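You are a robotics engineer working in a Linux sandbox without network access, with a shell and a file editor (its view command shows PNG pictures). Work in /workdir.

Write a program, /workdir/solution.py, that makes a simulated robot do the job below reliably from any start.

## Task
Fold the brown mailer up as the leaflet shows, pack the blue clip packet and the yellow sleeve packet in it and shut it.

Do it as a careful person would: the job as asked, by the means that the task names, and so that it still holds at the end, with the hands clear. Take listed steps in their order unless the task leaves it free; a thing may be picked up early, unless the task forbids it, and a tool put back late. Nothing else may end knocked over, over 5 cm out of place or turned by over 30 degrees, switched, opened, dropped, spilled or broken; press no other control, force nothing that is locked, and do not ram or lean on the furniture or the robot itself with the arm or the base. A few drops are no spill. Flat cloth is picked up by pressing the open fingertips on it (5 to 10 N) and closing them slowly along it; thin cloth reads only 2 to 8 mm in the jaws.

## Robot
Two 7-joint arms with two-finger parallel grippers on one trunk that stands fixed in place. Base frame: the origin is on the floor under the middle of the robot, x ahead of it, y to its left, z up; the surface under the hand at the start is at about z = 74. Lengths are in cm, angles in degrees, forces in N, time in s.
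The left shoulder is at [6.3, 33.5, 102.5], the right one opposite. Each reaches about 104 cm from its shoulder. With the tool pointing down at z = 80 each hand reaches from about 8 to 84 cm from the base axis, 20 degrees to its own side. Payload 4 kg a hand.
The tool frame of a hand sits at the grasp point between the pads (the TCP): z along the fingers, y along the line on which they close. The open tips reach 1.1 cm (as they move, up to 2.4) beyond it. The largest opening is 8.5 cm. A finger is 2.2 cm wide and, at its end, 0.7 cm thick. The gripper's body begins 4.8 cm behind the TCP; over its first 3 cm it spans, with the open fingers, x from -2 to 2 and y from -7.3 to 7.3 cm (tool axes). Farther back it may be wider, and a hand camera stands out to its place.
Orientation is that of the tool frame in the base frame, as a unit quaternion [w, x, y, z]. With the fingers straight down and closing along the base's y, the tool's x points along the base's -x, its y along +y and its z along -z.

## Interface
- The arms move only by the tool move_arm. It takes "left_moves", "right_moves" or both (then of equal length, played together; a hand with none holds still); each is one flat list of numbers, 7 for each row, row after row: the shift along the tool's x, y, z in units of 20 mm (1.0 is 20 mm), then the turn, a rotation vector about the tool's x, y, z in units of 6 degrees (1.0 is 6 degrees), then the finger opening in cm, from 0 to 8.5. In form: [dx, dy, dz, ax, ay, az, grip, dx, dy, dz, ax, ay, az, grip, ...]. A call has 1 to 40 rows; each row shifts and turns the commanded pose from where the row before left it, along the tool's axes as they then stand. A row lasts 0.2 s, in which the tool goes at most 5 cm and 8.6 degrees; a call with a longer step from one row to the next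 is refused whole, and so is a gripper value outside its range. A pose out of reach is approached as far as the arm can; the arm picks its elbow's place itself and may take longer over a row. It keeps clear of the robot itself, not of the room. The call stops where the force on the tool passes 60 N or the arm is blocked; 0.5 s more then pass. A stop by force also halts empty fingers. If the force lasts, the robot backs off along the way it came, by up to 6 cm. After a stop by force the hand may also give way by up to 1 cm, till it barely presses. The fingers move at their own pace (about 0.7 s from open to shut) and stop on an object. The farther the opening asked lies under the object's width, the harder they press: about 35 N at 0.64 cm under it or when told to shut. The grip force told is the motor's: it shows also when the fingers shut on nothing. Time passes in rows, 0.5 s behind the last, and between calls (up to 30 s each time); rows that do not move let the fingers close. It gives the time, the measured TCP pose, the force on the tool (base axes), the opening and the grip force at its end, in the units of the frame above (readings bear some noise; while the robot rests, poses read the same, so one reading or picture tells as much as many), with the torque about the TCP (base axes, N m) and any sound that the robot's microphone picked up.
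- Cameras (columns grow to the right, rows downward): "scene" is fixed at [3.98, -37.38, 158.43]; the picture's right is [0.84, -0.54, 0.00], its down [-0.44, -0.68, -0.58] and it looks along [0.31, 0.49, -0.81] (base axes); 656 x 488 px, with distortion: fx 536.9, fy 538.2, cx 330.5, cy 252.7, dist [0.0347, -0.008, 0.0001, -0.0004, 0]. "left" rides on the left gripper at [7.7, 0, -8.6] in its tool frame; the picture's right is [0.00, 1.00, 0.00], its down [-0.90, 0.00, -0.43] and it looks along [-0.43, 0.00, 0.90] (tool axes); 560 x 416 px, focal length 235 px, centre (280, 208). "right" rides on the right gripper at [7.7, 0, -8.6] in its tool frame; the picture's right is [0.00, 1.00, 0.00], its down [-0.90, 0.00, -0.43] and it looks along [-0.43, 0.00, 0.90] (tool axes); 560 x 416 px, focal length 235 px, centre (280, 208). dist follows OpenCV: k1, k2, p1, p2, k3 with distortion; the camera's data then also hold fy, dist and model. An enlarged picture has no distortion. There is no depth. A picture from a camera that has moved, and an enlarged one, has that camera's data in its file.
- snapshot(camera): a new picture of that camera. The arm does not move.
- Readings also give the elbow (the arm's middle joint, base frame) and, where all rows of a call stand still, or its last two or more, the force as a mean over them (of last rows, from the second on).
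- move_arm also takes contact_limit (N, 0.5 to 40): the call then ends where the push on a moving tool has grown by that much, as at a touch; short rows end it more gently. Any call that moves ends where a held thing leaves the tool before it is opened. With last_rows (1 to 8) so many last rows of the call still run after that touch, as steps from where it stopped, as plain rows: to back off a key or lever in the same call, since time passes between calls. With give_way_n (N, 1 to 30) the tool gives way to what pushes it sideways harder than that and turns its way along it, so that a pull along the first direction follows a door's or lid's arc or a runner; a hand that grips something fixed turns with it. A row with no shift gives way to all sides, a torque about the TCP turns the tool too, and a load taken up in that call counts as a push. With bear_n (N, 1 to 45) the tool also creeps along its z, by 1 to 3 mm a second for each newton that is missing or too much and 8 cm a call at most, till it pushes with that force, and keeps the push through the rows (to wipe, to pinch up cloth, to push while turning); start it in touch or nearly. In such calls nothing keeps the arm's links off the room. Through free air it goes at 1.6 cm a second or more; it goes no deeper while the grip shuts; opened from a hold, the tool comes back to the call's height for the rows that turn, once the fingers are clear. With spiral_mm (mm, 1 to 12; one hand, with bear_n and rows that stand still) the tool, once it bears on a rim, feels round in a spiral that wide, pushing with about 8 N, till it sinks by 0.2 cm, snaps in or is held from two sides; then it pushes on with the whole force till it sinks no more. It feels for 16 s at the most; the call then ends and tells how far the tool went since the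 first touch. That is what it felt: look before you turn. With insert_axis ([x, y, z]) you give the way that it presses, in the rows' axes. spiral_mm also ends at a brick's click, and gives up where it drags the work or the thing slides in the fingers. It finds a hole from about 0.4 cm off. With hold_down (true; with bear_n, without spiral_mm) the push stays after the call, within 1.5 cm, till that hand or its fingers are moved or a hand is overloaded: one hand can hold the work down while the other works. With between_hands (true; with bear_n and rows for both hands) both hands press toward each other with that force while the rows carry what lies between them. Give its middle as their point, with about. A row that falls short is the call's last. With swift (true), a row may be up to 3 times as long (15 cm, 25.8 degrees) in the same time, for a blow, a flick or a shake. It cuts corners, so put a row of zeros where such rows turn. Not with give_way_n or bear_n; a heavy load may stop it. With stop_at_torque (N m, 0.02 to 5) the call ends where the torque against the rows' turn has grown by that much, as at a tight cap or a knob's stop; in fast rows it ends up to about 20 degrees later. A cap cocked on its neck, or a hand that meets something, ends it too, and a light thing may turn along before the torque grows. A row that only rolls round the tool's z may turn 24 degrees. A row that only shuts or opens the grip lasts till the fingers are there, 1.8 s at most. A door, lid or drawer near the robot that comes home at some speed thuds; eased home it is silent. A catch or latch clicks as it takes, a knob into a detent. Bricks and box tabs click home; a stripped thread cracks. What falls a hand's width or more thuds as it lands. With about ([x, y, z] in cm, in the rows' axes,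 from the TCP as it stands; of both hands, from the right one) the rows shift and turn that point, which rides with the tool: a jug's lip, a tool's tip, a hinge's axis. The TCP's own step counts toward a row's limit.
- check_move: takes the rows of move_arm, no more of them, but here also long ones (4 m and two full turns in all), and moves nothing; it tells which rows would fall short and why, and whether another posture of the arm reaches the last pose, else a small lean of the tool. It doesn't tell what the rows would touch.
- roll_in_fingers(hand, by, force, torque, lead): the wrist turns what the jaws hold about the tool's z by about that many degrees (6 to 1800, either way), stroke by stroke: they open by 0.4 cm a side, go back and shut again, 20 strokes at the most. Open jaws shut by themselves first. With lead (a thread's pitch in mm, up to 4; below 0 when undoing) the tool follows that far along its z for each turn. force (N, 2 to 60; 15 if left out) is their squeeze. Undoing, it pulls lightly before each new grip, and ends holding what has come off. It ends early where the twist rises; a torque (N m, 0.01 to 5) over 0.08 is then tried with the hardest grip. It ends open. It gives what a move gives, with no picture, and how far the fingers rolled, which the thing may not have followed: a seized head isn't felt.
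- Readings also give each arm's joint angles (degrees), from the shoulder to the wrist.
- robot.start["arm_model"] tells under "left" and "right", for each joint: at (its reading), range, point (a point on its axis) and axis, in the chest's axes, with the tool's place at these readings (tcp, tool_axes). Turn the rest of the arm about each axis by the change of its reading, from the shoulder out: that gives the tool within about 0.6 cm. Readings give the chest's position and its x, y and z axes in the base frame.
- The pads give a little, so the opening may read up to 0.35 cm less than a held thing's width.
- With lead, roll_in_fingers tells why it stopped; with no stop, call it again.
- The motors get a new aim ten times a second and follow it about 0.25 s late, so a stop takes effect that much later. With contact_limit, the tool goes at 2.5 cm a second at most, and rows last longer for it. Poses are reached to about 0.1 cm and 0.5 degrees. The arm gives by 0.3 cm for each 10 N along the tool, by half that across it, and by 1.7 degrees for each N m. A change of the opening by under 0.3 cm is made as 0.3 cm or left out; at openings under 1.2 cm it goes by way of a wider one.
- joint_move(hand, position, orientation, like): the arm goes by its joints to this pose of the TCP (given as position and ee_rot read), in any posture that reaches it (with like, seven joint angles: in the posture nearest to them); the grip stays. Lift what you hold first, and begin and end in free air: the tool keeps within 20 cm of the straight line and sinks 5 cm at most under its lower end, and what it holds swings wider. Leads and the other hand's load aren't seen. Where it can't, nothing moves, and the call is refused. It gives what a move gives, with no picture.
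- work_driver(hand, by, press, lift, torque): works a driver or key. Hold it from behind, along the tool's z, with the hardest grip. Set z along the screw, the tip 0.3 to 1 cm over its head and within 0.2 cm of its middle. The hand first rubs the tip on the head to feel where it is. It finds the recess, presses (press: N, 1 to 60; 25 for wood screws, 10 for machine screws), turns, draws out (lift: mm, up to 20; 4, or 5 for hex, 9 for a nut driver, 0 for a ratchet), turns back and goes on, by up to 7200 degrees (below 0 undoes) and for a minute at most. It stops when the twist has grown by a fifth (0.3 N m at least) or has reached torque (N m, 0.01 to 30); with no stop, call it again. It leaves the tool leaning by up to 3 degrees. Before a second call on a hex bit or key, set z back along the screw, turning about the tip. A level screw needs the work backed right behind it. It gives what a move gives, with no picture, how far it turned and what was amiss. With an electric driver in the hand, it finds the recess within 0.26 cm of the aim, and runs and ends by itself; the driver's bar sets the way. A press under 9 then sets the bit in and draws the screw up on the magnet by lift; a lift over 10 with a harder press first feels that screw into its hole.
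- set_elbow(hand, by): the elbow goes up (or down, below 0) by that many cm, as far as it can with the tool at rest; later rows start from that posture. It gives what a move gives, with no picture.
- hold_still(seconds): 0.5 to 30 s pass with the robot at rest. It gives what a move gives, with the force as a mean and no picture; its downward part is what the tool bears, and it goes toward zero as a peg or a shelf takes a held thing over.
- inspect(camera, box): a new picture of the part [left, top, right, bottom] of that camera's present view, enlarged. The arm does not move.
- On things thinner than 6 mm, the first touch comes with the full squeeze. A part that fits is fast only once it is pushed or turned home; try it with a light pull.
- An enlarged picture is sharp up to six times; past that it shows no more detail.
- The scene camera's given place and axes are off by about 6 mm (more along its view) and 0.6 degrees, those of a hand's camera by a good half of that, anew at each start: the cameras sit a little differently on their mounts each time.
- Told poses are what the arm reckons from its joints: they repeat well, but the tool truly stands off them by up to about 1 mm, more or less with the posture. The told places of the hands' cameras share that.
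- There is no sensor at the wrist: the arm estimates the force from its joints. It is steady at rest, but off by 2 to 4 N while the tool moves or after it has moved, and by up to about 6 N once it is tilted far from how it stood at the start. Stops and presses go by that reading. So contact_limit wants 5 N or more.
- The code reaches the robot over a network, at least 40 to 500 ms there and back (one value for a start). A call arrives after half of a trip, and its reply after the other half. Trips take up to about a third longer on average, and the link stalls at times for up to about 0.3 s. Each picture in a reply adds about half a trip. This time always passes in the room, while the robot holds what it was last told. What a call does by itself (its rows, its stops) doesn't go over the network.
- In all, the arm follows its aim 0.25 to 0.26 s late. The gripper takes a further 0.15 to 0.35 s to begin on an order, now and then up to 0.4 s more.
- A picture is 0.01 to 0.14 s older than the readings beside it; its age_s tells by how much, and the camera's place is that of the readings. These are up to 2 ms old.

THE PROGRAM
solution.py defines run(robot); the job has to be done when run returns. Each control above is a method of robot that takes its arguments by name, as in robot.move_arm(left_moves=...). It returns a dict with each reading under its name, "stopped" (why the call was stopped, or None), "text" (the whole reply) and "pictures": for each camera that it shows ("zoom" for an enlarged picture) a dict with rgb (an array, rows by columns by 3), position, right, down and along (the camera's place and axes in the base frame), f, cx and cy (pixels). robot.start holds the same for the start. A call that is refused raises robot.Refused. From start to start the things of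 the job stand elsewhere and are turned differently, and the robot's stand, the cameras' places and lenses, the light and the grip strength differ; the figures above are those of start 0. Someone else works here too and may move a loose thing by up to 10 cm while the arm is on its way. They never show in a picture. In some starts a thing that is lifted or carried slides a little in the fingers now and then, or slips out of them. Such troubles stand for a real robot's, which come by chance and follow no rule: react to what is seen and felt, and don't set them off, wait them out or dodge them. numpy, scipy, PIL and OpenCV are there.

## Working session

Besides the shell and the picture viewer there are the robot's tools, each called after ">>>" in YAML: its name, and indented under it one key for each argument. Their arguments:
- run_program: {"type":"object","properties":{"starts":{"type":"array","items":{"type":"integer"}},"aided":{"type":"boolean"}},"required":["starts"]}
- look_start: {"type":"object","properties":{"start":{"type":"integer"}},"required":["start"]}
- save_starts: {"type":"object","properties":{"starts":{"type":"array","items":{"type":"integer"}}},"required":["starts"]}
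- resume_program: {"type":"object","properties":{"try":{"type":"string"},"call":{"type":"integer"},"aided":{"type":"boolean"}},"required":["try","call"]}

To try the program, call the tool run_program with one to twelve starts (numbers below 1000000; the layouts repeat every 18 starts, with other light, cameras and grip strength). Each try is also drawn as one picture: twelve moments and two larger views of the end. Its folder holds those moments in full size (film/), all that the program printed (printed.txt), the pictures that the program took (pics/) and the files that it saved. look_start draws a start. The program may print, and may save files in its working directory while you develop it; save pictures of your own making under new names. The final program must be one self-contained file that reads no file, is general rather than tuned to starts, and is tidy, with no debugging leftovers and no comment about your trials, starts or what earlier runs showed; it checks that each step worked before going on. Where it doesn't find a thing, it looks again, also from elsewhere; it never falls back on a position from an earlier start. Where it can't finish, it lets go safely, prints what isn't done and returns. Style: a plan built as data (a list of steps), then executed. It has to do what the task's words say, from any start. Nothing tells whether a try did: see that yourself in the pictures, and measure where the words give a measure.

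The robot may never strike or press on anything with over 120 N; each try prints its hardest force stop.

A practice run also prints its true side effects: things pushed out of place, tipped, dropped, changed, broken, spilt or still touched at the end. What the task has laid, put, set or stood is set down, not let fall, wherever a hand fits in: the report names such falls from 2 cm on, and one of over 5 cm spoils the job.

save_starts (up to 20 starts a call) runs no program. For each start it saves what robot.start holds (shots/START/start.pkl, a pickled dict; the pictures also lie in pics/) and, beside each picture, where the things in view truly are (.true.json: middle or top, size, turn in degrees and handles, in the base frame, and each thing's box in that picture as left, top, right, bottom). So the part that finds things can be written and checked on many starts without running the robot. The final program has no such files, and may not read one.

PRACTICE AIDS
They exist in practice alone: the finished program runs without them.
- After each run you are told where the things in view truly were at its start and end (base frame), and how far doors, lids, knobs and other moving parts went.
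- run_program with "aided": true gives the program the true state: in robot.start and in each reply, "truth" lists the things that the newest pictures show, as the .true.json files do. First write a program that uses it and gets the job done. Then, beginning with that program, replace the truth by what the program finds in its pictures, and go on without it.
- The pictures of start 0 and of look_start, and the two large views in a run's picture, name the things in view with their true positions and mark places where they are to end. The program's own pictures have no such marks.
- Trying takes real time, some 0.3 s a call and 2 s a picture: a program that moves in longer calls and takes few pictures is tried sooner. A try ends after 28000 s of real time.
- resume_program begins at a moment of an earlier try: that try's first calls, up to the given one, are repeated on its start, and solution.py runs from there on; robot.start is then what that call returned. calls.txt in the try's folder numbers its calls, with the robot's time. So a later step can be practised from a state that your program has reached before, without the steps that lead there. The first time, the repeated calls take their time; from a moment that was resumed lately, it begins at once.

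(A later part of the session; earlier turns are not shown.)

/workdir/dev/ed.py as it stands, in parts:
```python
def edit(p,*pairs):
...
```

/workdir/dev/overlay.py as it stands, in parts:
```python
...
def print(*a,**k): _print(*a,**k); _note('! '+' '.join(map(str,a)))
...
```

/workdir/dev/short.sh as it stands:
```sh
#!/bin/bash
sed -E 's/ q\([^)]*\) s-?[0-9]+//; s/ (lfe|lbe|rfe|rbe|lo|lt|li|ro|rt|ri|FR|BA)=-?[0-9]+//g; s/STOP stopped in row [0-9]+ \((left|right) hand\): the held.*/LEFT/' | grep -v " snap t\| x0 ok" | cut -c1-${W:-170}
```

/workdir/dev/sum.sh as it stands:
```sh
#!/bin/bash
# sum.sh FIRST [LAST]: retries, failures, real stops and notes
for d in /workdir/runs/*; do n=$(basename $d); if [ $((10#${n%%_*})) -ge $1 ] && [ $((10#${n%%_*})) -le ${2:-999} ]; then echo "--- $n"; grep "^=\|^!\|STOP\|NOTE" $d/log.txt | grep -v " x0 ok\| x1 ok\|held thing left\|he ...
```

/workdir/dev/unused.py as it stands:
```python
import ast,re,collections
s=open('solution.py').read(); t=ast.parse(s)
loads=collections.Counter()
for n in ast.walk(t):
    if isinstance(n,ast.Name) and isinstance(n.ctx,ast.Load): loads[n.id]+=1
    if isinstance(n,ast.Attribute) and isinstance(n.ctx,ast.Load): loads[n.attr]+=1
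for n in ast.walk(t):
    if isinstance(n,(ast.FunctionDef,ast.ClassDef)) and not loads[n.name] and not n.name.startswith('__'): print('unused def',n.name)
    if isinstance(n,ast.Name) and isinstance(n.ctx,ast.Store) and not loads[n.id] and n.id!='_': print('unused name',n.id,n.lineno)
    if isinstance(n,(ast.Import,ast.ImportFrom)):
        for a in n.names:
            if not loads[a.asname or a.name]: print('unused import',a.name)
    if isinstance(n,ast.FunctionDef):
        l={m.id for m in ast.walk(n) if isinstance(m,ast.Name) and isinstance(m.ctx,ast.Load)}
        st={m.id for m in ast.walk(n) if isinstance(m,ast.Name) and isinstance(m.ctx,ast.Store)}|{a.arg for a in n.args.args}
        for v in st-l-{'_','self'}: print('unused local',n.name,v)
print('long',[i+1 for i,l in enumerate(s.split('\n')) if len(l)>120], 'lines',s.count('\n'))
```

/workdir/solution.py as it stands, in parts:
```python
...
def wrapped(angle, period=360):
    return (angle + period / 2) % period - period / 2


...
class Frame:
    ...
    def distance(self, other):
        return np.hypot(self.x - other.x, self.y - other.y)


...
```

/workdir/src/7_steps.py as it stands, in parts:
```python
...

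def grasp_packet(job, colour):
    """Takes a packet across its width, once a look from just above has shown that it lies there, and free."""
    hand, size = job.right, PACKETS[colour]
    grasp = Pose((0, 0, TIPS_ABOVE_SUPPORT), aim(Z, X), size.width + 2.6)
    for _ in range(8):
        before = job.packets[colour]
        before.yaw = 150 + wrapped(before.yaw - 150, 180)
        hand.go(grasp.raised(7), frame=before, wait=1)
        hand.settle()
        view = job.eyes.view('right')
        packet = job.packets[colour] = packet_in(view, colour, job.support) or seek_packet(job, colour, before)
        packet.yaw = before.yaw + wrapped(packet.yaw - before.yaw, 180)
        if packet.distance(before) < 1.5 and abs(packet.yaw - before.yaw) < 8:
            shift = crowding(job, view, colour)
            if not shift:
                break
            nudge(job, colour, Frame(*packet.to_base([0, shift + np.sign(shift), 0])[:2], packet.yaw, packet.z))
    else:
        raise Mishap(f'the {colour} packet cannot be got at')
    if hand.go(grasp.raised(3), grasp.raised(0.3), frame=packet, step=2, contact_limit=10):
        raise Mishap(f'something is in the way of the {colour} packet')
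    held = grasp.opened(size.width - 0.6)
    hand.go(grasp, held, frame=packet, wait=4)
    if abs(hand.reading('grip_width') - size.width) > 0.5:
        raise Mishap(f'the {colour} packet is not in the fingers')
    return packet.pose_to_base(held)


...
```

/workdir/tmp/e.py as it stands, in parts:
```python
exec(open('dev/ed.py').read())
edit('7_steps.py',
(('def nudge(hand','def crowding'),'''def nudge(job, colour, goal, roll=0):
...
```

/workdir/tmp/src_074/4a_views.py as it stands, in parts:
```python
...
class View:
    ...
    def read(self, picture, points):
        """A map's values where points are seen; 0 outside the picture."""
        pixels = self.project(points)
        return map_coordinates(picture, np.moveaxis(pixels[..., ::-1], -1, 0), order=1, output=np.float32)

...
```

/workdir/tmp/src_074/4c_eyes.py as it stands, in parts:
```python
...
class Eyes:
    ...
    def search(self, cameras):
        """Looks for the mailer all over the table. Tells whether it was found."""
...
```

```bash
cd /workdir; cat runs/075_start97/log.txt | awk '/## 13 pack/{p=1} p{print} /## 14/{p=0}' | sed -E 's/ (lfe|lbe|rfe|rbe|lo|lt|li|ro|rt|ri|FR|BA|LI|FL|lw|rw)=-?[0-9]+//g' | cut -c1-260 | grep -v " snap t" | head -48; dev/sum.sh 75 | tail -40
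```

```text
## 13 pack the blue packet @292
= + make room for the lid @292 x0 ok t623 (53.5,12.2,-2.0)
# try 1 pack the blue packet at (53.5,12.2,-2.0)
293 move t629 r7 (15.76,-26.37,8.67) F(-3,1,-3) w7.6/0 q(51,75,117) s32 M(-0.0,0.0)y0 b(15.5,-25.7,2.2)y-28t0 y(11.3,-33.6,2.2)y-28t0
~ blue (68.2,-14.2,150.0,75.4) true [68.1, -14.1, 76.2] -30.0 t0
295 move t633 r4 (15.59,-25.76,2.93) F(-1,-0,-1) w7.7/1 q(54,69,117) s31 M(-0.0,0.0)y0 b(14.5,-28.5,2.2)y-28t0 y(11.3,-33.6,2.2)y-28t0 STOP stopped in row 4 (right hand): the force on the tool changed by as much as was asked; the commanded pose now l
! Could not pack the blue packet this time: something is in the way of the blue packet
296 move t636 r3 (15.53,-25.90,3.22) F(-2,1,-4) w8.5/0 q(54,68,117) s31 M(-0.0,0.0)y0 b(14.5,-28.5,2.2)y-28t0 y(11.3,-33.6,2.2)y-28t0
297 move t638 r10 (15.56,-25.88,21.94) F(-1,1,-2) w8.5/0 q(36,93,123) s32 M(-0.0,0.0)y0 b(14.5,-28.5,2.2)y-28t0 y(11.3,-33.6,2.2)y-28t0
298 move t640 r7 (2.27,-17.38,26.87) F(-0,3,-0) w8.5/0 q(88,48,147) s45 M(-0.0,0.0)y0 b(14.5,-28.5,2.2)y-28t0 y(11.3,-33.6,2.2)y-28t0
299 move t642 l2 (-2.20,16.34,25.55) F(1,-0,-0) w8.5/0 q(95,58,2) s42 M(-0.0,0.0)y0 b(14.5,-28.5,2.2)y-28t0 y(11.3,-33.6,2.2)y-28t0
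~ @301 track True 1.8s d(0.0,-0.0,-0.1) q1.00 err(0.06,-0.07,-0.01) 
= + make room for the lid @301 x0 ok t642 (53.6,12.2,-2.1)
# try 2 pack the blue packet at (53.6,12.2,-2.1)
302 move t646 r7 (15.41,-25.70,8.63) F(-2,2,-1) w7.6/0 q(51,74,120) s28 M(-0.1,0.0)y0 b(14.5,-28.4,2.2)y-28t0 y(11.3,-33.6,2.2)y-28t0
~ blue (67.1,-17.1,148.5,75.4) true [67.0, -16.8, 76.2] -30.0 t0
304 move t647 r2 (14.67,-28.81,8.90) F(-1,1,-1) w7.6/0 q(58,70,119) s27 M(-0.1,0.0)y0 b(14.5,-28.4,2.2)y-28t0 y(11.3,-33.6,2.2)y-28t0
~ blue (67.0,-17.0,-30.3,75.4) true [67.0, -16.8, 76.2] -30.0 t0
! crowding blue -1.39
306 move t649 r3 (14.49,-28.68,9.07) F(-1,0,0) w2.0/0 q(56,73,121) s28 M(-0.1,0.0)y0 b(14.5,-28.4,2.2)y-28t0 y(11.3,-33.6,2.2)y-28t0
307 move t652 r3 (14.51,-28.63,3.46) F(0,0,-2) w2.0/0 q(60,66,119) s27 M(-0.1,0.0)y0 b(14.5,-28.4,2.2)y-28t0 y(11.3,-33.6,2.2)y-28t0
308 move t654 r8 (14.50,-28.59,2.95) F(-6,-2,8) w2.0/1 q(60,66,119) s27 M(-0.1,0.0)y0 b(14.6,-28.4,2.2)y-28t0 y(11.3,-33.6,2.2)y-28t0
309 move t656 r4 (15.80,-26.51,2.95) F(-2,-1,8) w2.0/0 q(54,69,119) s28 M(-0.1,0.0)y0 b(15.8,-26.5,2.2)y-28t0 y(11.3,-33.6,2.2)y-28t0
310 move t657 r2 (15.62,-26.56,8.17) F(-0,0,-2) w2.0/0 q(51,74,120) s28 M(-0.1,0.0)y0 b(15.8,-26.5,2.2)y-28t0 y(11.3,-33.6,2.2)y-28t0
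311 move t659 r4 (15.48,-26.61,7.97) F(-3,0,-1) w7.6/0 q(53,73,120) s28 M(-0.1,0.0)y0 b(15.8,-26.5,2.2)y-28t0 y(11.3,-33.6,2.2)y-28t0
~ blue (68.4,-15.0,150.3,75.4) true [68.4, -14.9, 76.2] -30.0 t0
313 move t662 r4 (15.82,-26.54,2.04) F(-1,0,-0) w7.6/0 q(54,67,120) s28 M(-0.1,0.0)y0 b(15.8,-26.5,2.2)y-28t0 y(11.3,-33.6,2.2)y-28t0
314 move t665 r7 (15.85,-26.53,1.88) F(-1,2,-2) w5.0/24 q(54,68,120) s28 M(-0.1,0.0)y0 b(15.8,-26.4,2.3)y-28t0 y(11.3,-33.6,2.2)y-28t0
315 move t666 r2 (15.90,-26.51,4.56) F(1,1,-2) w5.0/24 q(53,70,120) s28 M(-0.1,0.0)y0 b(15.8,-26.4,5.0)y-28t0 y(11.3,-33.6,2.2)y-28t0
316 move t669 r11 (-2.24,-13.98,8.21) F(-1,-0,-4) w5.0/24 q(81,60,120) s29 M(-0.1,0.0)y0 b(-2.2,-14.0,8.7)y0t1 y(11.3,-33.6,2.2)y-28t0
~ @317 check True 0.1s d(-0.0,-0.0,0.2) q1.00 err(0.04,-0.09,0.24) 
318 move t671 r6 (-0.01,-0.00,8.21) F(-1,0,-3) w5.0/24 q(49,76,120) s32 M(-0.0,0.1)y-0 b(-0.0,0.1,8.7)y-0t0 y(11.2,-33.6,2.2)y-28t0
~ slide blue [ 0.1  -0.25 -1.31] true [-0.03  0.06 -0.01] t1
~ @320 check True 0.1s d(0.0,-0.0,0.2) q0.97 err(0.08,-0.10,0.45) 
321 move t673 r2 (0.17,1.70,8.29) F(-1,2,-1) w5.0/24 q(59,62,121) s35 M(-0.1,0.1)y-0 b(0.1,1.7,8.8)y-0t11 y(11.0,-33.6,2.2)y-28t0
322 move t676 r5 (0.07,2.93,2.37) F(0,0,-1) w5.0/25 q(60,56,120) s35 M(-0.1,0.1)y-0 b(0.0,3.0,2.8)y-0t11 y(11.0,-33.6,2.2)y-28t0
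323 move t678 r5 (0.12,3.14,1.11) F(-0,2,-1) w5.0/24 q(60,56,120) s35 M(-0.1,0.1)y-0 b(0.0,3.2,1.6)y-0t11 y(11.0,-33.6,2.2)y-28t0 STOP stopped in row 5 (right hand): the force on the tool changed by as much as was asked; the commanded pose now l
324 move t680 r4 (0.13,3.12,1.00) F(1,0,-1) w5.9/0 q(60,56,120) s35 M(-0.1,0.1)y-0 b(0.0,3.2,1.1)y-0t0 y(11.0,-33.6,2.2)y-28t0
325 move t681 r3 (0.11,1.39,9.88) F(-1,2,-1) w5.9/0 q(60,63,121) s35 M(-0.1,0.1)y-0 b(0.0,3.2,1.1)y-0t0 y(11.0,-33.6,2.2)y-28t0
326 move t683 r8 (2.28,-17.39,26.74) F(-1,2,-1) w8.5/0 q(88,48,146) s47 M(-0.1,0.1)y-0 b(0.0,3.2,1.1)y-0t0 y(11.0,-33.6,2.2)y-28t0
~ @328 track True 1.7s d(-0.1,0.0,-0.4) q1.00 err(0.03,-0.06,0.03) 
~ tray blue u[-4.01  4.35] v[-0.16  5.63]
= 13 pack the blue packet @292 x2 ok t683 (53.5,12.2,-2.1)
## 14 pack the yellow packet @328
! crowding blue -1.28
! crowding blue -0.47
! slide blue [-0.29  0.56 -7.14] true [-0.34  0.01  0.56] t9
= 13 pack the blue packet @281 x2 ok t664 (39.2,21.9,5.8) FR=91 BA=91 LI=-41 FL=54 lfe=84 lbe=83 lw=101 lo=91 lt=96 li=83 rfe=93 rbe=100 rw=102 ro=89 
! The mailer is folded, packed and shut.
--- 075_start107
! @346 track True 5.6s d(0.2,-0.2,-0.1) q1.00 err(-0.04,0.14,-0.06) LI=4
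! The mailer is folded, packed and shut.
--- 075_start91
! @269 check True 0.1s d(0.1,0.1,0.3) q0.95 err(0.04,-0.05,-0.44) lw=4
! @321 check True 0.1s d(0.1,0.0,-0.1) q0.98 err(0.04,-0.05,-0.61) lw=4
! @342 track True 4.6s d(0.1,-0.1,0.3) q1.00 err(0.02,-0.08,-0.50) lw=4
! The mailer is folded, packed and shut.
--- 075_start92
! @251 check True 0.1s d(-0.0,0.1,0.2) q0.91 err(-0.00,0.14,-0.51) lw=4
! @268 check True 0.1s d(0.0,0.1,0.4) q0.92 err(-0.01,0.14,-0.34) lw=4
! @279 track True 2.2s d(0.1,-0.2,-0.1) q0.98 err(-0.02,0.04,-0.30) lw=4
! @297 track True 1.8s d(-0.0,0.1,-0.4) q0.98 err(-0.02,0.08,-0.34) lw=4
! @317 check True 0.1s d(-0.0,0.1,-0.4) q0.95 err(-0.01,0.15,-0.61) lw=5
! @320 check True 0.1s d(-0.1,-0.0,0.3) q0.95 err(-0.06,0.13,-0.29) lw=5
! @341 track True 5.0s d(0.2,-0.1,-0.2) q1.00 err(-0.01,0.03,-0.27) LI=4 lw=4
! The mailer is folded, packed and shut.
--- 075_start94
! @310 check True 0.1s d(0.0,0.0,0.1) q0.98 err(-0.21,0.24,0.30) lw=4
! The mailer is folded, packed and shut.
--- 075_start95
! @331 track True 4.9s d(0.4,-0.0,1.2) q1.00 err(0.09,0.02,-0.32) rw=-7 lw=-8
! The mailer is folded, packed and shut.
--- 075_start96
! slide blue [ 0.01 -0.42  0.49] true [-0.23 -0.01 -0.1 ] t0
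! @335 track True 4.6s d(0.1,-0.1,-0.1) q1.00 err(-0.01,0.03,-0.36) rw=4 lw=-6
! The mailer is folded, packed and shut.
--- 075_start97
! Could not pack the blue packet this time: something is in the way of the blue packet
! crowding blue -1.39
= 13 pack the blue packet @292 x2 ok t683 (53.5,12.2,-2.1) FR=91 BA=90 LI=-39 FL=53 lfe=84 lbe=84 lw=101 lo=89 lt=93 li=86 rfe=84 rbe=84 rw=101 ro=90 
! @372 track True 5.4s d(0.2,-0.1,0.1) q1.00 err(-0.01,-0.07,0.17) LI=9 FL=-15 lw=5
! The mailer is folded, packed and shut.
--- 075_start99
! The mailer is folded, packed and shut.
```

```bash
cd /workdir; python3 - <<'EOF'
import re,glob
for f in sorted(glob.glob('runs/075*/log.txt')+glob.glob('runs/063*/log.txt')):
    L=open(f).read().split('\n'); out=[]
    for i,l in enumerate(L):
        m=re.match(r'[~!] (blue|yellow) \(([-\d.]+),([-\d.]+),([-\d.]+),',l)
        if m:
            for k in (1,2):
                if i+k<len(L):
                    q=re.search(r'q\(([-\d]+),([-\d]+),([-\d]+)\) s(-?\d+)',L[i+k])
                    if q and ' r4 ' in L[i+k] or q and ' r5 ' in L[i+k]:
                        yaw=150+(float(m[4])-150+90)%180-90
                        out.append(f"({float(m[2]):.0f},{float(m[3]):.0f}) yaw {yaw:.0f} j6 {q[2]} j7 {q[3]} f {yaw-int(q[3]):.0f} s{q[4]}"); break
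    print(f.split('/')[1],' | '.join(out[:3]))
EOF
grep -c NOTE runs/075*/log.txt; grep -h NOTE runs/075*/log.txt | sed -E 's/.*NOTE//' | cut -c1-150 | head
```

```text
063_start54 (33,-24) yaw 140 j6 18 j7 80 f 60 s12 | (39,-17) yaw 140 j6 29 j7 79 f 61 s17
063_start56 (50,-26) yaw 154 j6 39 j7 113 f 41 s22 | (43,3) yaw 187 j6 47 j7 114 f 73 s26 | (54,-18) yaw 154 j6 46 j7 109 f 45 s24
063_start62 (51,-24) yaw 230 j6 58 j7 168 f 62 s49 | (44,-18) yaw 229 j6 57 j7 150 f 79 s51
063_start64 (46,-18) yaw 71 j6 32 j7 37 f 34 s9 | (37,-15) yaw 71 j6 25 j7 24 f 47 s8
063_start67 (47,-24) yaw 237 j6 58 j7 167 f 70 s52 | (39,-19) yaw 238 j6 54 j7 150 f 88 s50
063_start71 (40,-21) yaw 79 j6 25 j7 41 f 38 s8 | (49,-22) yaw 78 j6 34 j7 49 f 29 s11
063_start72 (33,-24) yaw 140 j6 19 j7 81 f 59 s13 | (39,-17) yaw 140 j6 33 j7 77 f 63 s20 | (38,-20) yaw 139 j6 26 j7 81 f 58 s16
063_start75 (37,-16) yaw 198 j6 32 j7 123 f 75 s24 | (39,-24) yaw 198 j6 35 j7 131 f 67 s28
063_start79 (64,-12) yaw 148 j6 63 j7 108 f 40 s33 | (64,-22) yaw 150 j6 60 j7 113 f 37 s35
063_start83 (58,-5) yaw 119 j6 56 j7 77 f 42 s19 | (50,-10) yaw 119 j6 44 j7 71 f 48 s18
075_start102 (54,-20) yaw 125 j6 44 j7 89 f 36 s19 | (47,-26) yaw 126 j6 35 j7 86 f 40 s19
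075_start104 (52,-22) yaw 239 j6 63 j7 174 f 65 s55 | (59,-26) yaw 238 j6 115 j7 175 f 63 s114 | (59,-26) yaw 239 j6 112 j7 175 f 64 s110
075_start105 (49,-25) yaw 169 j6 41 j7 122 f 47 s27 | (49,-17) yaw 166 j6 46 j7 111 f 55 s29 | (49,-17) yaw 166 j6 43 j7 113 f 53 s25
075_start106 (30,-15) yaw 93 j6 17 j7 32 f 61 s8 | (38,-4) yaw 114 j6 41 j7 57 f 57 s11 | (40,-3) yaw 113 j6 34 j7 54 f 59 s12
075_start107 (40,-21) yaw 77 j6 24 j7 42 f 35 s7 | (49,-22) yaw 78 j6 34 j7 49 f 29 s10
075_start91 (48,-19) yaw 64 j6 34 j7 33 f 31 s9 | (56,-22) yaw 64 j6 44 j7 41 f 23 s11
075_start92 (50,-26) yaw 153 j6 41 j7 109 f 44 s25 | (54,-18) yaw 154 j6 48 j7 105 f 49 s29
075_start94 (48,-16) yaw 186 j6 46 j7 124 f 62 s32 | (49,-25) yaw 187 j6 47 j7 132 f 55 s35
075_start95 (43,-27) yaw 212 j6 45 j7 146 f 66 s39 | (48,-34) yaw 212 j6 56 j7 159 f 54 s48
075_start96 (53,-19) yaw 202 j6 53 j7 146 f 56 s38 | (50,-11) yaw 202 j6 54 j7 135 f 67 s38
075_start97 (68,-14) yaw 150 j6 69 j7 117 f 33 s31 | (68,-15) yaw 150 j6 67 j7 120 f 30 s28 | (64,-22) yaw 150 j6 57 j7 118 f 32 s27
075_start99 (42,-17) yaw 106 j6 30 j7 60 f 46 s13 | (50,-15) yaw 106 j6 41 j7 65 f 42 s16
runs/075_start102/log.txt:2
runs/075_start104/log.txt:22
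runs/075_start105/log.txt:2
runs/075_start106/log.txt:2
runs/075_start107/log.txt:2
runs/075_start91/log.txt:2
runs/075_start92/log.txt:2
runs/075_start94/log.txt:2
runs/075_start95/log.txt:1
runs/075_start96/log.txt:2
runs/075_start97/log.txt:2
runs/075_start99/log.txt:2
 heard: click
 heard: click
 heard: click
 heard: click
 right hand out of reach, approached as far as the arm can: row 8 (row 8: joint 6, 7 at its end (1 is at the shoulder); short by 2.2 cm and 5.0 degree
 right hand out of reach, approached as far as the arm can: row 1 (row 1: joint 7 at its end (1 is at the shoulder); short by 1.8 cm and 1.0 degrees)
 right hand out of reach, approached as far as the arm can: row 3 (row 3: joint 6, 7 at its end (1 is at the shoulder); short by 1.0 cm and 0.0 degree
 right hand out of reach, approached as far as the arm can: row 2 (row 2: joint 6, 7 at its end (1 is at the shoulder); short by 1.1 cm and 0.0 degree
 right hand out of reach, approached as far as the arm can: row 8 (row 8: joint 7 at its end (1 is at the shoulder); short by 2.1 cm and 5.0 degrees)
 right hand out of reach, approached as far as the arm can: row 1 (row 1: joint 7 at its end (1 is at the shoulder); short by 1.6 cm and 2.0 degrees)
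```

```bash
cd /workdir; for s in 105 106; do cat runs/075_start$s/log.txt | awk '/## 13 pack/{p=1} p{print} /## 15/{p=0}' | sed -E 's/ (lfe|lbe|rfe|rbe|lo|lt|li|ro|rt|ri|FR|BA|LI|FL|lw|rw)=-?[0-9]+//g' | dev/short.sh | awk '/LEFT/{n=34} {a[NR]=$0} n>0{if(n==34){print a[NR-2]; print a[NR-1]}; print; n--}' | cut -c1-150; echo ======; done
```

```text
299 move t595 r5 (1.41,-37.79,2.09) F(-2,-2,0) w7.2/0 M(0.1,-0.1)y0 b(0.3,2.7,1.1)y0t0 y(1.5,-38.0,2.2)y-23t0
300 move t597 r7 (1.42,-37.81,1.88) F(-2,-1,-3) w4.6/18 M(0.1,-0.1)y0 b(0.3,2.7,1.1)y0t0 y(1.6,-37.9,2.3)y-23t0
301 move t598 r2 (1.47,-37.81,4.40) F(-1,-2,-2) w4.0/0 M(0.1,-0.1)y0 b(0.3,2.7,1.1)y0t0 y(1.6,-37.9,2.2)y-23t0 LEFT
! Could not pack the yellow packet this time: the right hand lost what it held
302 move t600 r3 (1.47,-37.81,4.63) F(-1,-2,-2) w5.4/0 M(0.1,-0.1)y0 b(0.3,2.7,1.1)y0t0 y(1.6,-37.9,2.2)y-23t0
303 move t602 r9 (1.48,-37.91,22.04) F(-1,-1,-1) w5.4/0 M(0.1,-0.1)y0 b(0.3,2.7,1.1)y0t0 y(1.6,-37.9,2.2)y-23t0
304 move t604 r7 (2.30,-17.19,26.79) F(-2,-1,-1) w8.5/0 M(0.1,-0.1)y0 b(0.3,2.7,1.1)y0t0 y(1.6,-37.9,2.2)y-23t0
305 move t605 l2 (-2.16,16.31,25.60) F(-1,1,0) w8.5/0 M(0.1,-0.1)y0 b(0.3,2.7,1.1)y0t0 y(1.6,-37.9,2.2)y-23t0
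~ @307 track True 1.9s d(-0.0,0.0,-0.0) q0.99 err(-0.10,0.14,0.13) 
~ tray blue u[-3.87  4.39] v[-0.4   5.41]
# try 2 pack the yellow packet at (42.8,20.6,7.8)
308 move t610 r8 (1.61,-37.84,7.34) F(1,-1,-1) w7.2/0 M(0.1,-0.1)y0 b(0.3,2.7,1.1)y0t0 y(1.6,-37.9,2.2)y-23t0
~ yellow (49.3,-16.7,-13.7,75.4) true [49.5, -16.7, 76.2] 165.0 t0
310 move t613 r4 (1.41,-37.83,2.00) F(-0,-1,1) w7.2/0 M(0.1,-0.1)y0 b(0.3,2.7,1.1)y0t0 y(1.6,-37.9,2.2)y-23t0
311 move t616 r7 (1.43,-37.79,1.75) F(-1,-1,-2) w4.6/18 M(0.1,-0.1)y0 b(0.3,2.7,1.1)y0t0 y(1.6,-37.9,2.2)y-22t0
312 move t617 r2 (1.43,-37.84,4.44) F(-0,-0,-4) w4.6/18 M(0.1,-0.1)y0 b(0.3,2.7,1.1)y0t0 y(1.6,-37.9,4.9)y-22t0
313 move t620 r12 (-2.21,-13.95,8.01) F(-2,-2,-3) w4.6/19 M(0.1,-0.1)y0 b(0.3,2.7,1.1)y0t0 y(-2.0,-14.0,8.5)y-1t0
~ @314 check True 0.1s d(0.1,-0.1,0.2) q0.99 err(-0.02,0.01,0.33) 
315 move t622 r6 (-0.01,-2.03,8.03) F(-2,-1,-1) w4.6/19 M(0.0,0.0)y0 b(0.2,2.8,1.1)y0t0 y(0.2,-2.0,8.5)y0t0
~ slide yellow [ 0.17 -0.24 -1.17] true [ 0.26  0.   -0.03] t0
~ @317 check True 0.1s d(0.0,-0.0,0.2) q0.99 err(0.02,-0.04,0.48) 
318 move t623 r2 (-0.00,-2.07,8.09) F(-0,-1,-4) w4.6/19 M(-0.0,0.1)y-0 b(0.2,2.9,1.1)y-0t0 y(0.2,-2.0,8.6)y-0t11
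319 move t626 r5 (-0.04,-3.31,2.13) F(-0,0,-0) w4.6/19 M(-0.0,0.1)y-0 b(0.2,2.9,1.1)y-0t0 y(0.2,-3.2,2.6)y-0t11
320 move t628 r5 (0.04,-3.37,1.06) F(-0,-0,-0) w4.6/19 M(0.0,0.2)y-0 b(0.2,3.1,1.1)y-0t0 y(0.2,-3.3,1.5)y-0t11 STOP stopped in row 5 (right hand): the
321 move t629 r4 (0.07,-3.33,1.02) F(-0,1,-2) w5.4/0 M(0.0,0.2)y-0 b(0.2,3.6,1.1)y1t0 y(0.2,-3.2,1.1)y-0t0
322 move t630 r3 (-0.05,-1.65,9.82) F(-1,-0,-1) w5.4/0 M(0.0,0.2)y-0 b(0.2,3.6,1.1)y1t0 y(0.2,-3.2,1.1)y-0t0
323 move t633 r8 (2.28,-17.38,26.81) F(-2,-1,-1) w8.5/0 M(0.0,0.2)y-0 b(0.2,3.6,1.1)y1t0 y(0.2,-3.2,1.1)y-0t0
~ @325 track True 1.7s d(-0.1,0.3,-0.4) q0.99 err(-0.09,0.16,0.08) 
~ tray yellow u[-3.54  4.34] v[-5.93 -0.56]
= 14 pack the yellow packet @296 x2 ok t633 (42.8,20.8,7.8)
## 15 shut the lid @325
======
289 move t567 r6 (0.06,0.04,7.99) F(-2,-1,-1) w5.2/33 M(0.4,7.5)y19 b(2.9,-0.2,8.3)y-6t0 y(-8.0,-36.5,2.2)y85t0
! slide blue [ 2.78  0.33 -7.14] true [ 2.98 -0.24 -0.09] t0
291 move t571 r21 (-12.17,-28.93,5.90) F(-0,1,-1) w4.1/0 M(0.4,7.5)y19 b(-7.7,-27.0,1.8)y-47t12 y(-8.0,-36.5,2.2)y85t0 LEFT
! Could not pack the blue packet this time: the right hand lost what it held
292 move t572 r3 (-12.16,-28.94,6.15) F(-0,1,-0) w5.6/0 M(0.4,7.5)y19 b(-7.6,-26.8,1.8)y-48t12 y(-8.0,-36.5,2.2)y85t0
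293 move t575 r8 (-12.21,-29.01,22.03) F(-0,0,-1) w5.6/0 M(0.4,7.5)y19 b(-7.5,-26.6,1.8)y-50t11 y(-8.0,-36.5,2.2)y85t0
294 move t578 r10 (2.27,-17.28,26.82) F(-0,-1,-1) w8.5/0 M(0.4,7.5)y19 b(-7.5,-26.6,1.8)y-50t11 y(-8.0,-36.5,2.2)y85t0
295 move t579 l2 (-2.18,16.24,25.58) F(-2,-2,0) w8.3/0 M(0.4,7.5)y19 b(-7.5,-26.6,1.8)y-50t11 y(-8.0,-36.5,2.2)y85t0
~ @297 track True 6.4s d(0.3,7.6,19.1) q0.98 err(-0.06,0.08,0.13) 
# try 1 make room for the lid at (40.7,30.4,27.0)
298 move t589 r10 (-5.21,-2.96,11.48) F(-0,-1,-1) w4.5/0 M(0.0,-0.1)y0
~ @299 check True 0.1s d(0.0,-0.0,-0.0) q1.00 err(-0.03,0.08,0.09) 
300 move t592 r8 (-5.10,-2.96,2.58) F(0,-0,0) w0.3/28 M(0.1,-0.1)y0
~ @301 check True 0.1s d(0.0,0.0,-0.0) q1.00 err(-0.05,0.09,0.22) 
302 move t594 r9 (-11.04,-7.80,2.59) F(-0,0,-0) w0.3/29 M(-5.2,-6.9)y-21
303 move t597 r8 (-5.08,-3.00,11.62) F(-0,1,0) w4.5/0 M(-0.0,-0.1)y0
304 move t600 r13 (2.34,-17.27,26.78) F(0,1,-2) w8.5/0 M(-0.0,-0.1)y0
305 move t601 l2 (-2.16,16.28,25.46) F(-2,-4,0) w8.3/0 M(-0.0,-0.1)y0
~ @307 track True 0.2s d(-0.1,-0.1,-0.2) q0.99 err(-0.08,0.02,-0.05) 
= + make room for the lid @297 x1 ok t601 (39.2,21.9,5.8)
# try 2 pack the blue packet at (39.2,21.9,5.8)
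308 move t605 r13 (-13.42,-35.93,8.80) F(0,0,-0) w7.8/0 M(0.1,-0.0)y0 b(-4.2,-26.2,1.8)y-48t11 y(-4.3,-36.2,2.2)y87t0
~ blue (38.1,-4.6,142.5,74.0) true [37.7, -4.6, 75.8] 138.0 t11
310 move t607 r8 (-3.76,-26.24,7.36) F(-1,-0,-0) w7.8/0 M(0.1,-0.0)y0 b(-4.2,-26.2,1.8)y-48t11 y(-4.3,-36.2,2.2)y87t0
~ blue (37.9,-5.0,137.7,74.0) true [37.7, -4.6, 75.8] 138.0 t11
! crowding blue -3.67
312 move t608 r3 (-4.08,-26.60,7.76) F(0,-0,0) w2.0/0 M(0.1,-0.0)y0 b(-4.2,-26.2,1.8)y-48t11 y(-4.3,-36.2,2.2)y87t0
313 move t611 r3 (-3.92,-26.55,2.65) F(-3,-0,20) w2.0/0 M(0.1,-0.0)y0 b(-4.7,-25.9,1.5)y-53t8 y(-4.3,-36.2,2.2)y87t0 STOP stopped in row 3 (right hand
314 move t614 r8 (-4.12,-26.62,2.73) F(-2,0,12) w2.0/0 M(0.1,-0.0)y0 b(-4.7,-25.9,1.5)y-65t8 y(-4.3,-36.2,2.2)y87t0
315 move t616 r8 (-0.66,-23.47,2.33) F(-1,-1,6) w2.0/1 M(0.1,-0.0)y0 b(-3.4,-25.0,1.9)y-72t16 y(-4.3,-36.2,2.2)y87t0
316 move t617 r2 (-0.63,-23.54,8.25) F(-1,-1,-0) w2.0/0 M(0.1,-0.0)y0 b(-3.5,-25.0,1.6)y-72t10 y(-4.3,-36.2,2.2)y87t0
317 move t618 r4 (-0.52,-23.59,7.20) F(1,1,0) w7.6/0 M(0.1,-0.0)y0 b(-3.5,-25.0,1.6)y-72t10 y(-4.3,-36.2,2.2)y87t0
~ blue (38.4,-3.7,113.8,74.0) true [38.3, -3.3, 75.6] 114.0 t10
319 move t620 r4 (-3.46,-25.33,7.38) F(0,0,0) w7.6/0 M(0.1,-0.0)y0 b(-3.5,-25.0,1.6)y-72t10 y(-4.3,-36.2,2.2)y87t0
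~ blue (38.3,-3.8,114.1,74.0) true [38.3, -3.3, 75.6] 114.0 t10
! crowding blue -1.28
======
```

```bash
cd /workdir; cat > tmp/e1.py <<'EOF'
exec(open('dev/ed.py').read())
edit('7_steps.py',
('''def grasp_packet(job, colour):
''','''def grasp_heading(job, packet):
    """Of the two ways round, the one that keeps the wrist off its stop or, near the mailer, the camera off the lid."""
    middle = 150 if packet.distance(job.mailer) < 18 else 125
    return middle + wrapped(packet.yaw - middle, 180)


def grasp_packet(job, colour):
'''),
('''        before.yaw = 150 + wrapped(before.yaw - 150, 180)
''','''        before.yaw = grasp_heading(job, before)
'''))
EOF
python3 tmp/e1.py; ./build.py final; python3 dev/unused.py; cp -r src tmp/src_076; sed -n '/^def grasp_heading/,/^def set_down/p' solution.py
```

```text
unused def run
long [] lines 1853
def grasp_heading(job, packet):
    """Of the two ways round, the one that keeps the wrist off its stop or, near the mailer, the camera off the lid."""
    middle = 150 if packet.distance(job.mailer) < 18 else 125
    return middle + wrapped(packet.yaw - middle, 180)


def grasp_packet(job, colour):
    """Takes a packet across its width, once a look from just above has shown that it lies there, and free."""
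    hand, size = job.right, PACKETS[colour]
    grasp = Pose((0, 0, TIPS_ABOVE_SUPPORT), aim(Z, X), size.width + 2.6)
    for _ in range(8):
        before = job.packets[colour]
        before.yaw = grasp_heading(job, before)
        hand.go(grasp.raised(7), frame=before, wait=1)
        hand.settle()
        view = job.eyes.view('right')
        packet = job.packets[colour] = packet_in(view, colour, job.support) or seek_packet(job, colour, before)
        packet.yaw = before.yaw + wrapped(packet.yaw - before.yaw, 180)
        if packet.distance(before) < 1.5 and abs(packet.yaw - before.yaw) < 8:
            shift = crowding(job, view, colour)
            if not shift:
                break
            nudge(job, colour, Frame(*packet.to_base([0, shift + np.sign(shift), 0])[:2], packet.yaw, packet.z))
    else:
        raise Mishap(f'the {colour} packet cannot be got at')
    if hand.go(grasp.raised(3), grasp.raised(0.3), frame=packet, step=2, contact_limit=10):
        raise Mishap(f'something is in the way of the {colour} packet')
    held = grasp.opened(size.width - 0.6)
    hand.go(grasp, held, frame=packet, wait=4)
    if abs(hand.reading('grip_width') - size.width) > 0.5:
        raise Mishap(f'the {colour} packet is not in the fingers')
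    return packet.pose_to_base(held)


def set_down(hand, pose):
```

>>> run_program:
  starts: [122,108,111,116,118,119,121,125,127,130,133,140]

```text
start 122: the program ran to its end; ended at 737 s after 333 calls; force stops 0; side effects: none; picture: runs/076_start122/film.png
truly, at the start (base frame, cm): brown mailer middle [48.2, 8.9, 74.1], turned -110.0 degrees; blue clip packet middle [51.6, -21.6, 76.2], turned 59.0 degrees; brown mailer inside top [48.6, 8.8, 74.3], turned -110.0 degrees; yellow sleeve packet middle [59.3, -26.3, 76.2], turned 59.0 degrees; spares work board middle [56.3, -24.5, 74.7], turned 59.0 degrees; brown mailer front wall middle [40.6, 11.7, 74.1], turned to 0.0 degrees (shut 90.0, open 0.0); brown mailer left front ear middle [44.4, 21.8, 74.1], turned to -0.0 degrees (shut 90.0, open 0.0); brown mailer left outer wall middle [52.2, 20.0, 74.1], turned to -0.0 degrees (shut 90.0, open 0.0); brown mailer left wall top middle [53.4, 23.1, 74.1], turned to -0.0 degrees (shut 90.0, open 0.0); brown mailer right front ear middle [37.0, 1.6, 74.1], turned to -0.0 degrees (shut 90.0, open 0.0); brown mailer back wall middle [55.8, 6.2, 74.1], turned to -0.0 degrees (shut 90.0, open 0.0); brown mailer right outer wall middle [44.1, -2.1, 74.1], turned to -0.0 degrees (shut 90.0, open 0.0); brown mailer left back ear middle [59.4, 16.3, 74.1], turned to 0.0 degrees (shut 90.0, open 0.0); brown mailer left inner wall middle [54.5, 26.1, 74.1], turned to -0.0 degrees (shut 90.0, open 0.0); brown mailer right inner wall middle [41.9, -8.2, 74.1], turned to -0.0 degrees (shut 90.0, open 0.0); brown mailer right wall top middle [43.0, -5.2, 74.1], turned to -0.0 degrees (shut 90.0, open 0.0)
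truly, at the end (base frame, cm): brown mailer left wall top middle [44.7, 25.1, 80.0], turned to 94.1 degrees (shut 90.0, open 0.0); brown mailer right wall top middle [46.5, 8.1, 80.0], turned to 91.5 degrees (shut 90.0, open 0.0); brown mailer left outer wall middle [44.7, 25.4, 77.1], turned to 89.6 degrees (shut 90.0, open 0.0); brown mailer left lid wing middle [45.0, 23.8, 77.7], turned to 102.2 degrees (shut 90.0, open 0.0); brown mailer left inner wall middle [44.8, 24.7, 77.1], turned to 85.2 degrees (shut 90.0, open 0.0); brown mailer right outer wall middle [46.5, 7.8, 77.1], turned to 89.5 degrees (shut 90.0, open 0.0); brown mailer right lid wing middle [46.5, 9.3, 77.7], turned to 100.1 degrees (shut 90.0, open 0.0); brown mailer right inner wall middle [46.4, 8.5, 77.2], turned to 87.8 degrees (shut 90.0, open 0.0); brown mailer lid middle [45.6, 16.6, 79.8], turned to 91.4 degrees (shut 90.0, open 0.0); brown mailer front wall middle [40.4, 16.1, 77.1], turned to 89.3 degrees (shut 90.0, open 0.0); brown mailer tuck flap middle [40.7, 16.1, 77.0], turned to 88.1 degrees (shut 90.0, open 0.0); brown mailer back wall middle [50.7, 17.1, 77.1], turned to 91.1 degrees (shut 90.0, open 0.0); spares work board middle [56.3, -24.5, 74.7], turned 59.0 degrees; mailer leaflet middle [87.9, -0.4, 87.3], turned -96.0 degrees
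truly, parts that move: brown mailer front wall turns from 90 (shut) to 0 (open) degrees: 0 at the start, 0 to 152 on the way, 89.3 at the end; brown mailer left front ear turns from 90 (shut) to 0 (open) degrees: -0 at the start, -48.1 to 162.3 on the way, 90 at the end; brown mailer left outer wall turns from 90 (shut) to 0 (open) degrees: -0 at the start, -0 to 90.6 on the way, 89.6 at the end; brown mailer left wall top turns from 90 (shut) to 0 (open) degrees: -0 at the start, -0 to 98.3 on the way, 94.1 at the end; brown mailer right front ear turns from 90 (shut) to 0 (open) degrees: -0 at the start, -48.1 to 160.3 on the way, 89.4 at the end; brown mailer back wall turns from 90 (shut) to 0 (open) degrees: -0 at the start, -0 to 160.5 on the way, 91.1 at the end; brown mailer right outer wall turns from 90 (shut) to 0 (open) degrees: -0 at the start, -0 to 90.6 on the way, 89.5 at the end; brown mailer left back ear turns from 90 (shut) to 0 (open) degrees: 0 at the start, -76.1 to 166.6 on the way, 90 at the end
The mailer is folded, packed and shut.

start 108: the program ran to its end; ended at 756 s after 356 calls; force stops 0; side effects: none; picture: runs/076_start108/film.png
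truly, at the start (base frame, cm): brown mailer middle [30.0, 19.8, 74.1], turned -79.0 degrees; blue clip packet middle [33.2, -23.7, 76.2], turned 140.0 degrees; brown mailer inside top [30.4, 19.9, 74.3], turned -79.0 degrees; yellow sleeve packet middle [39.0, -16.8, 76.2], turned 140.0 degrees; brown mailer lid middle [45.8, 22.8, 74.1], turned to -0.0 degrees (shut 90.0, open 0.0); brown mailer tuck flap middle [53.3, 24.1, 74.1], turned to -0.0 degrees (shut 90.0, open 0.0); brown mailer left lid wing middle [44.0, 32.4, 74.1], turned to 0.0 degrees (shut 90.0, open 0.0); brown mailer right lid wing middle [47.6, 13.1, 74.1], turned to 0.0 degrees (shut 90.0, open 0.0); brown mailer back wall middle [38.0, 21.3, 74.1], turned to -0.0 degrees (shut 90.0, open 0.0); brown mailer left back ear middle [35.9, 31.8, 74.1], turned to 0.0 degrees (shut 90.0, open 0.0); brown mailer right back ear middle [39.8, 10.7, 74.1], turned to 0.0 degrees (shut 90.0, open 0.0); mailer leaflet middle [73.8, 10.4, 87.3], turned -95.0 degrees; spares work board middle [36.7, -19.5, 74.7], turned 140.0 degrees; brown mailer left outer wall middle [27.9, 31.4, 74.1], turned to -0.0 degrees (shut 90.0, open 0.0); brown mailer right outer wall middle [32.2, 8.2, 74.1], turned to -0.0 degrees (shut 90.0, open 0.0); brown mailer left wall top middle [27.3, 34.7, 74.1], turned to -0.0 degrees (shut 90.0, open 0.0)
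truly, at the end (base frame, cm): brown mailer left wall top middle [35.4, 35.1, 80.0], turned to 94.1 degrees (shut 90.0, open 0.0); brown mailer right wall top middle [38.6, 18.4, 80.0], turned to 91.4 degrees (shut 90.0, open 0.0); brown mailer left outer wall middle [35.3, 35.4, 77.1], turned to 89.6 degrees (shut 90.0, open 0.0); brown mailer left lid wing middle [35.7, 33.9, 77.7], turned to 102.2 degrees (shut 90.0, open 0.0); brown mailer left inner wall middle [35.4, 34.7, 77.1], turned to 85.2 degrees (shut 90.0, open 0.0); brown mailer right outer wall middle [38.7, 18.0, 77.1], turned to 89.5 degrees (shut 90.0, open 0.0); brown mailer right lid wing middle [38.5, 19.6, 77.7], turned to 100.0 degrees (shut 90.0, open 0.0); brown mailer right inner wall middle [38.5, 18.7, 77.2], turned to 87.9 degrees (shut 90.0, open 0.0); brown mailer lid middle [37.0, 26.7, 79.8], turned to 91.5 degrees (shut 90.0, open 0.0); brown mailer front wall middle [31.9, 25.7, 77.1], turned to 89.3 degrees (shut 90.0, open 0.0); brown mailer tuck flap middle [32.2, 25.8, 77.0], turned to 88.1 degrees (shut 90.0, open 0.0); brown mailer back wall middle [42.0, 27.7, 77.1], turned to 91.1 degrees (shut 90.0, open 0.0); mailer leaflet middle [73.8, 10.4, 87.3], turned -95.0 degrees; spares work board middle [36.7, -19.5, 74.7], turned 140.0 degrees
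truly, parts that move: brown mailer lid turns from 90 (shut) to 0 (open) degrees: -0 at the start, -78.2 to 91.5 on the way, 91.5 at the end; brown mailer tuck flap turns from 90 (shut) to 0 (open) degrees: -0 at the start, -0 to 115.8 on the way, 88.1 at the end; brown mailer left lid wing turns from 90 (shut) to 0 (open) degrees: 0 at the start, 0 to 172 on the way, 102.2 at the end; brown mailer right lid wing turns from 90 (shut) to 0 (open) degrees: 0 at the start, 0 to 168.7 on the way, 100 at the end; brown mailer back wall turns from 90 (shut) to 0 (open) degrees: -0 at the start, -0 to 160.7 on the way, 91.1 at the end; brown mailer left back ear turns from 90 (shut) to 0 (open) degrees: 0 at the start, -76.7 to 167.8 on the way, 90 at the end; brown mailer right back ear turns from 90 (shut) to 0 (open) degrees: 0 at the start, -76.7 to 161.2 on the way, 89.5 at the end; brown mailer left outer wall turns from 90 (shut) to 0 (open) degrees: -0 at the start, -0 to 90.6 on the way, 89.6 at the end
The mailer is folded, packed and shut.

start 111: the program ran to its end; ended at 637 s after 332 calls; force stops 0; side effects: none; picture: runs/076_start111/film.png
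truly, at the start (base frame, cm): brown mailer middle [32.1, 14.6, 74.1], turned -60.0 degrees; blue clip packet middle [36.6, -15.6, 76.2], turned 18.0 degrees; brown mailer inside top [32.5, 14.8, 74.3], turned -60.0 degrees; yellow sleeve packet middle [39.4, -24.2, 76.2], turned 18.0 degrees; brown mailer lid middle [46.1, 22.6, 74.1], turned to -0.0 degrees (shut 90.0, open 0.0); brown mailer tuck flap middle [52.6, 26.4, 74.1], turned to -0.0 degrees (shut 90.0, open 0.0); brown mailer right lid wing middle [51.0, 14.1, 74.1], turned to 0.0 degrees (shut 90.0, open 0.0); brown mailer back wall middle [39.2, 18.6, 74.1], turned to -0.0 degrees (shut 90.0, open 0.0); brown mailer right back ear middle [44.4, 9.2, 74.1], turned to 0.0 degrees (shut 90.0, open 0.0); brown mailer left lid wing middle [41.2, 31.1, 74.1], turned to 0.0 degrees (shut 90.0, open 0.0); brown mailer left back ear middle [33.7, 27.9, 74.1], turned to 0.0 degrees (shut 90.0, open 0.0); spares work board middle [38.3, -20.9, 74.7], turned 18.0 degrees; brown mailer right outer wall middle [38.0, 4.4, 74.1], turned to -0.0 degrees (shut 90.0, open 0.0); brown mailer right wall top middle [39.7, 1.5, 74.1], turned to -0.0 degrees (shut 90.0, open 0.0); mailer leaflet middle [77.3, 8.8, 87.3], turned -83.0 degrees; brown mailer left outer wall middle [26.3, 24.8, 74.1], turned to -0.0 degrees (shut 90.0, open 0.0)
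truly, at the end (base frame, cm): brown mailer left wall top middle [39.0, 32.7, 80.0], turned to 94.3 degrees (shut 90.0, open 0.0); brown mailer right wall top middle [41.1, 15.8, 80.0], turned to 91.5 degrees (shut 90.0, open 0.0); brown mailer left outer wall middle [38.9, 33.1, 77.1], turned to 89.6 degrees (shut 90.0, open 0.0); brown mailer left lid wing middle [39.2, 31.5, 77.7], turned to 102.0 degrees (shut 90.0, open 0.0); brown mailer left inner wall middle [39.0, 32.3, 77.1], turned to 85.0 degrees (shut 90.0, open 0.0); brown mailer right outer wall middle [41.2, 15.5, 77.1], turned to 89.5 degrees (shut 90.0, open 0.0); brown mailer right lid wing middle [41.1, 17.1, 77.7], turned to 101.7 degrees (shut 90.0, open 0.0); brown mailer right inner wall middle [41.1, 16.2, 77.2], turned to 87.8 degrees (shut 90.0, open 0.0); brown mailer lid middle [40.1, 24.3, 79.8], turned to 91.5 degrees (shut 90.0, open 0.0); brown mailer front wall middle [34.9, 23.6, 77.1], turned to 89.3 degrees (shut 90.0, open 0.0); brown mailer tuck flap middle [35.2, 23.7, 77.0], turned to 88.0 degrees (shut 90.0, open 0.0); brown mailer back wall middle [45.1, 24.9, 77.1], turned to 91.1 degrees (shut 90.0, open 0.0); mailer leaflet middle [77.3, 8.8, 87.3], turned -83.0 degrees; spares work board middle [38.3, -20.9, 74.7], turned 18.0 degrees; orange work t-shirt middle [60.4, 70.9, 78.0], its own corners (two of the hem, then the upper outer ends) [[60.6, 82.6, 74.7], [61.5, 69.0, 74.1], [49.7, 80.7, 74.5], [67.0, 78.7, 74.1]], the middle of its top edge [58.4, 58.0, 75.0], 13% lying open
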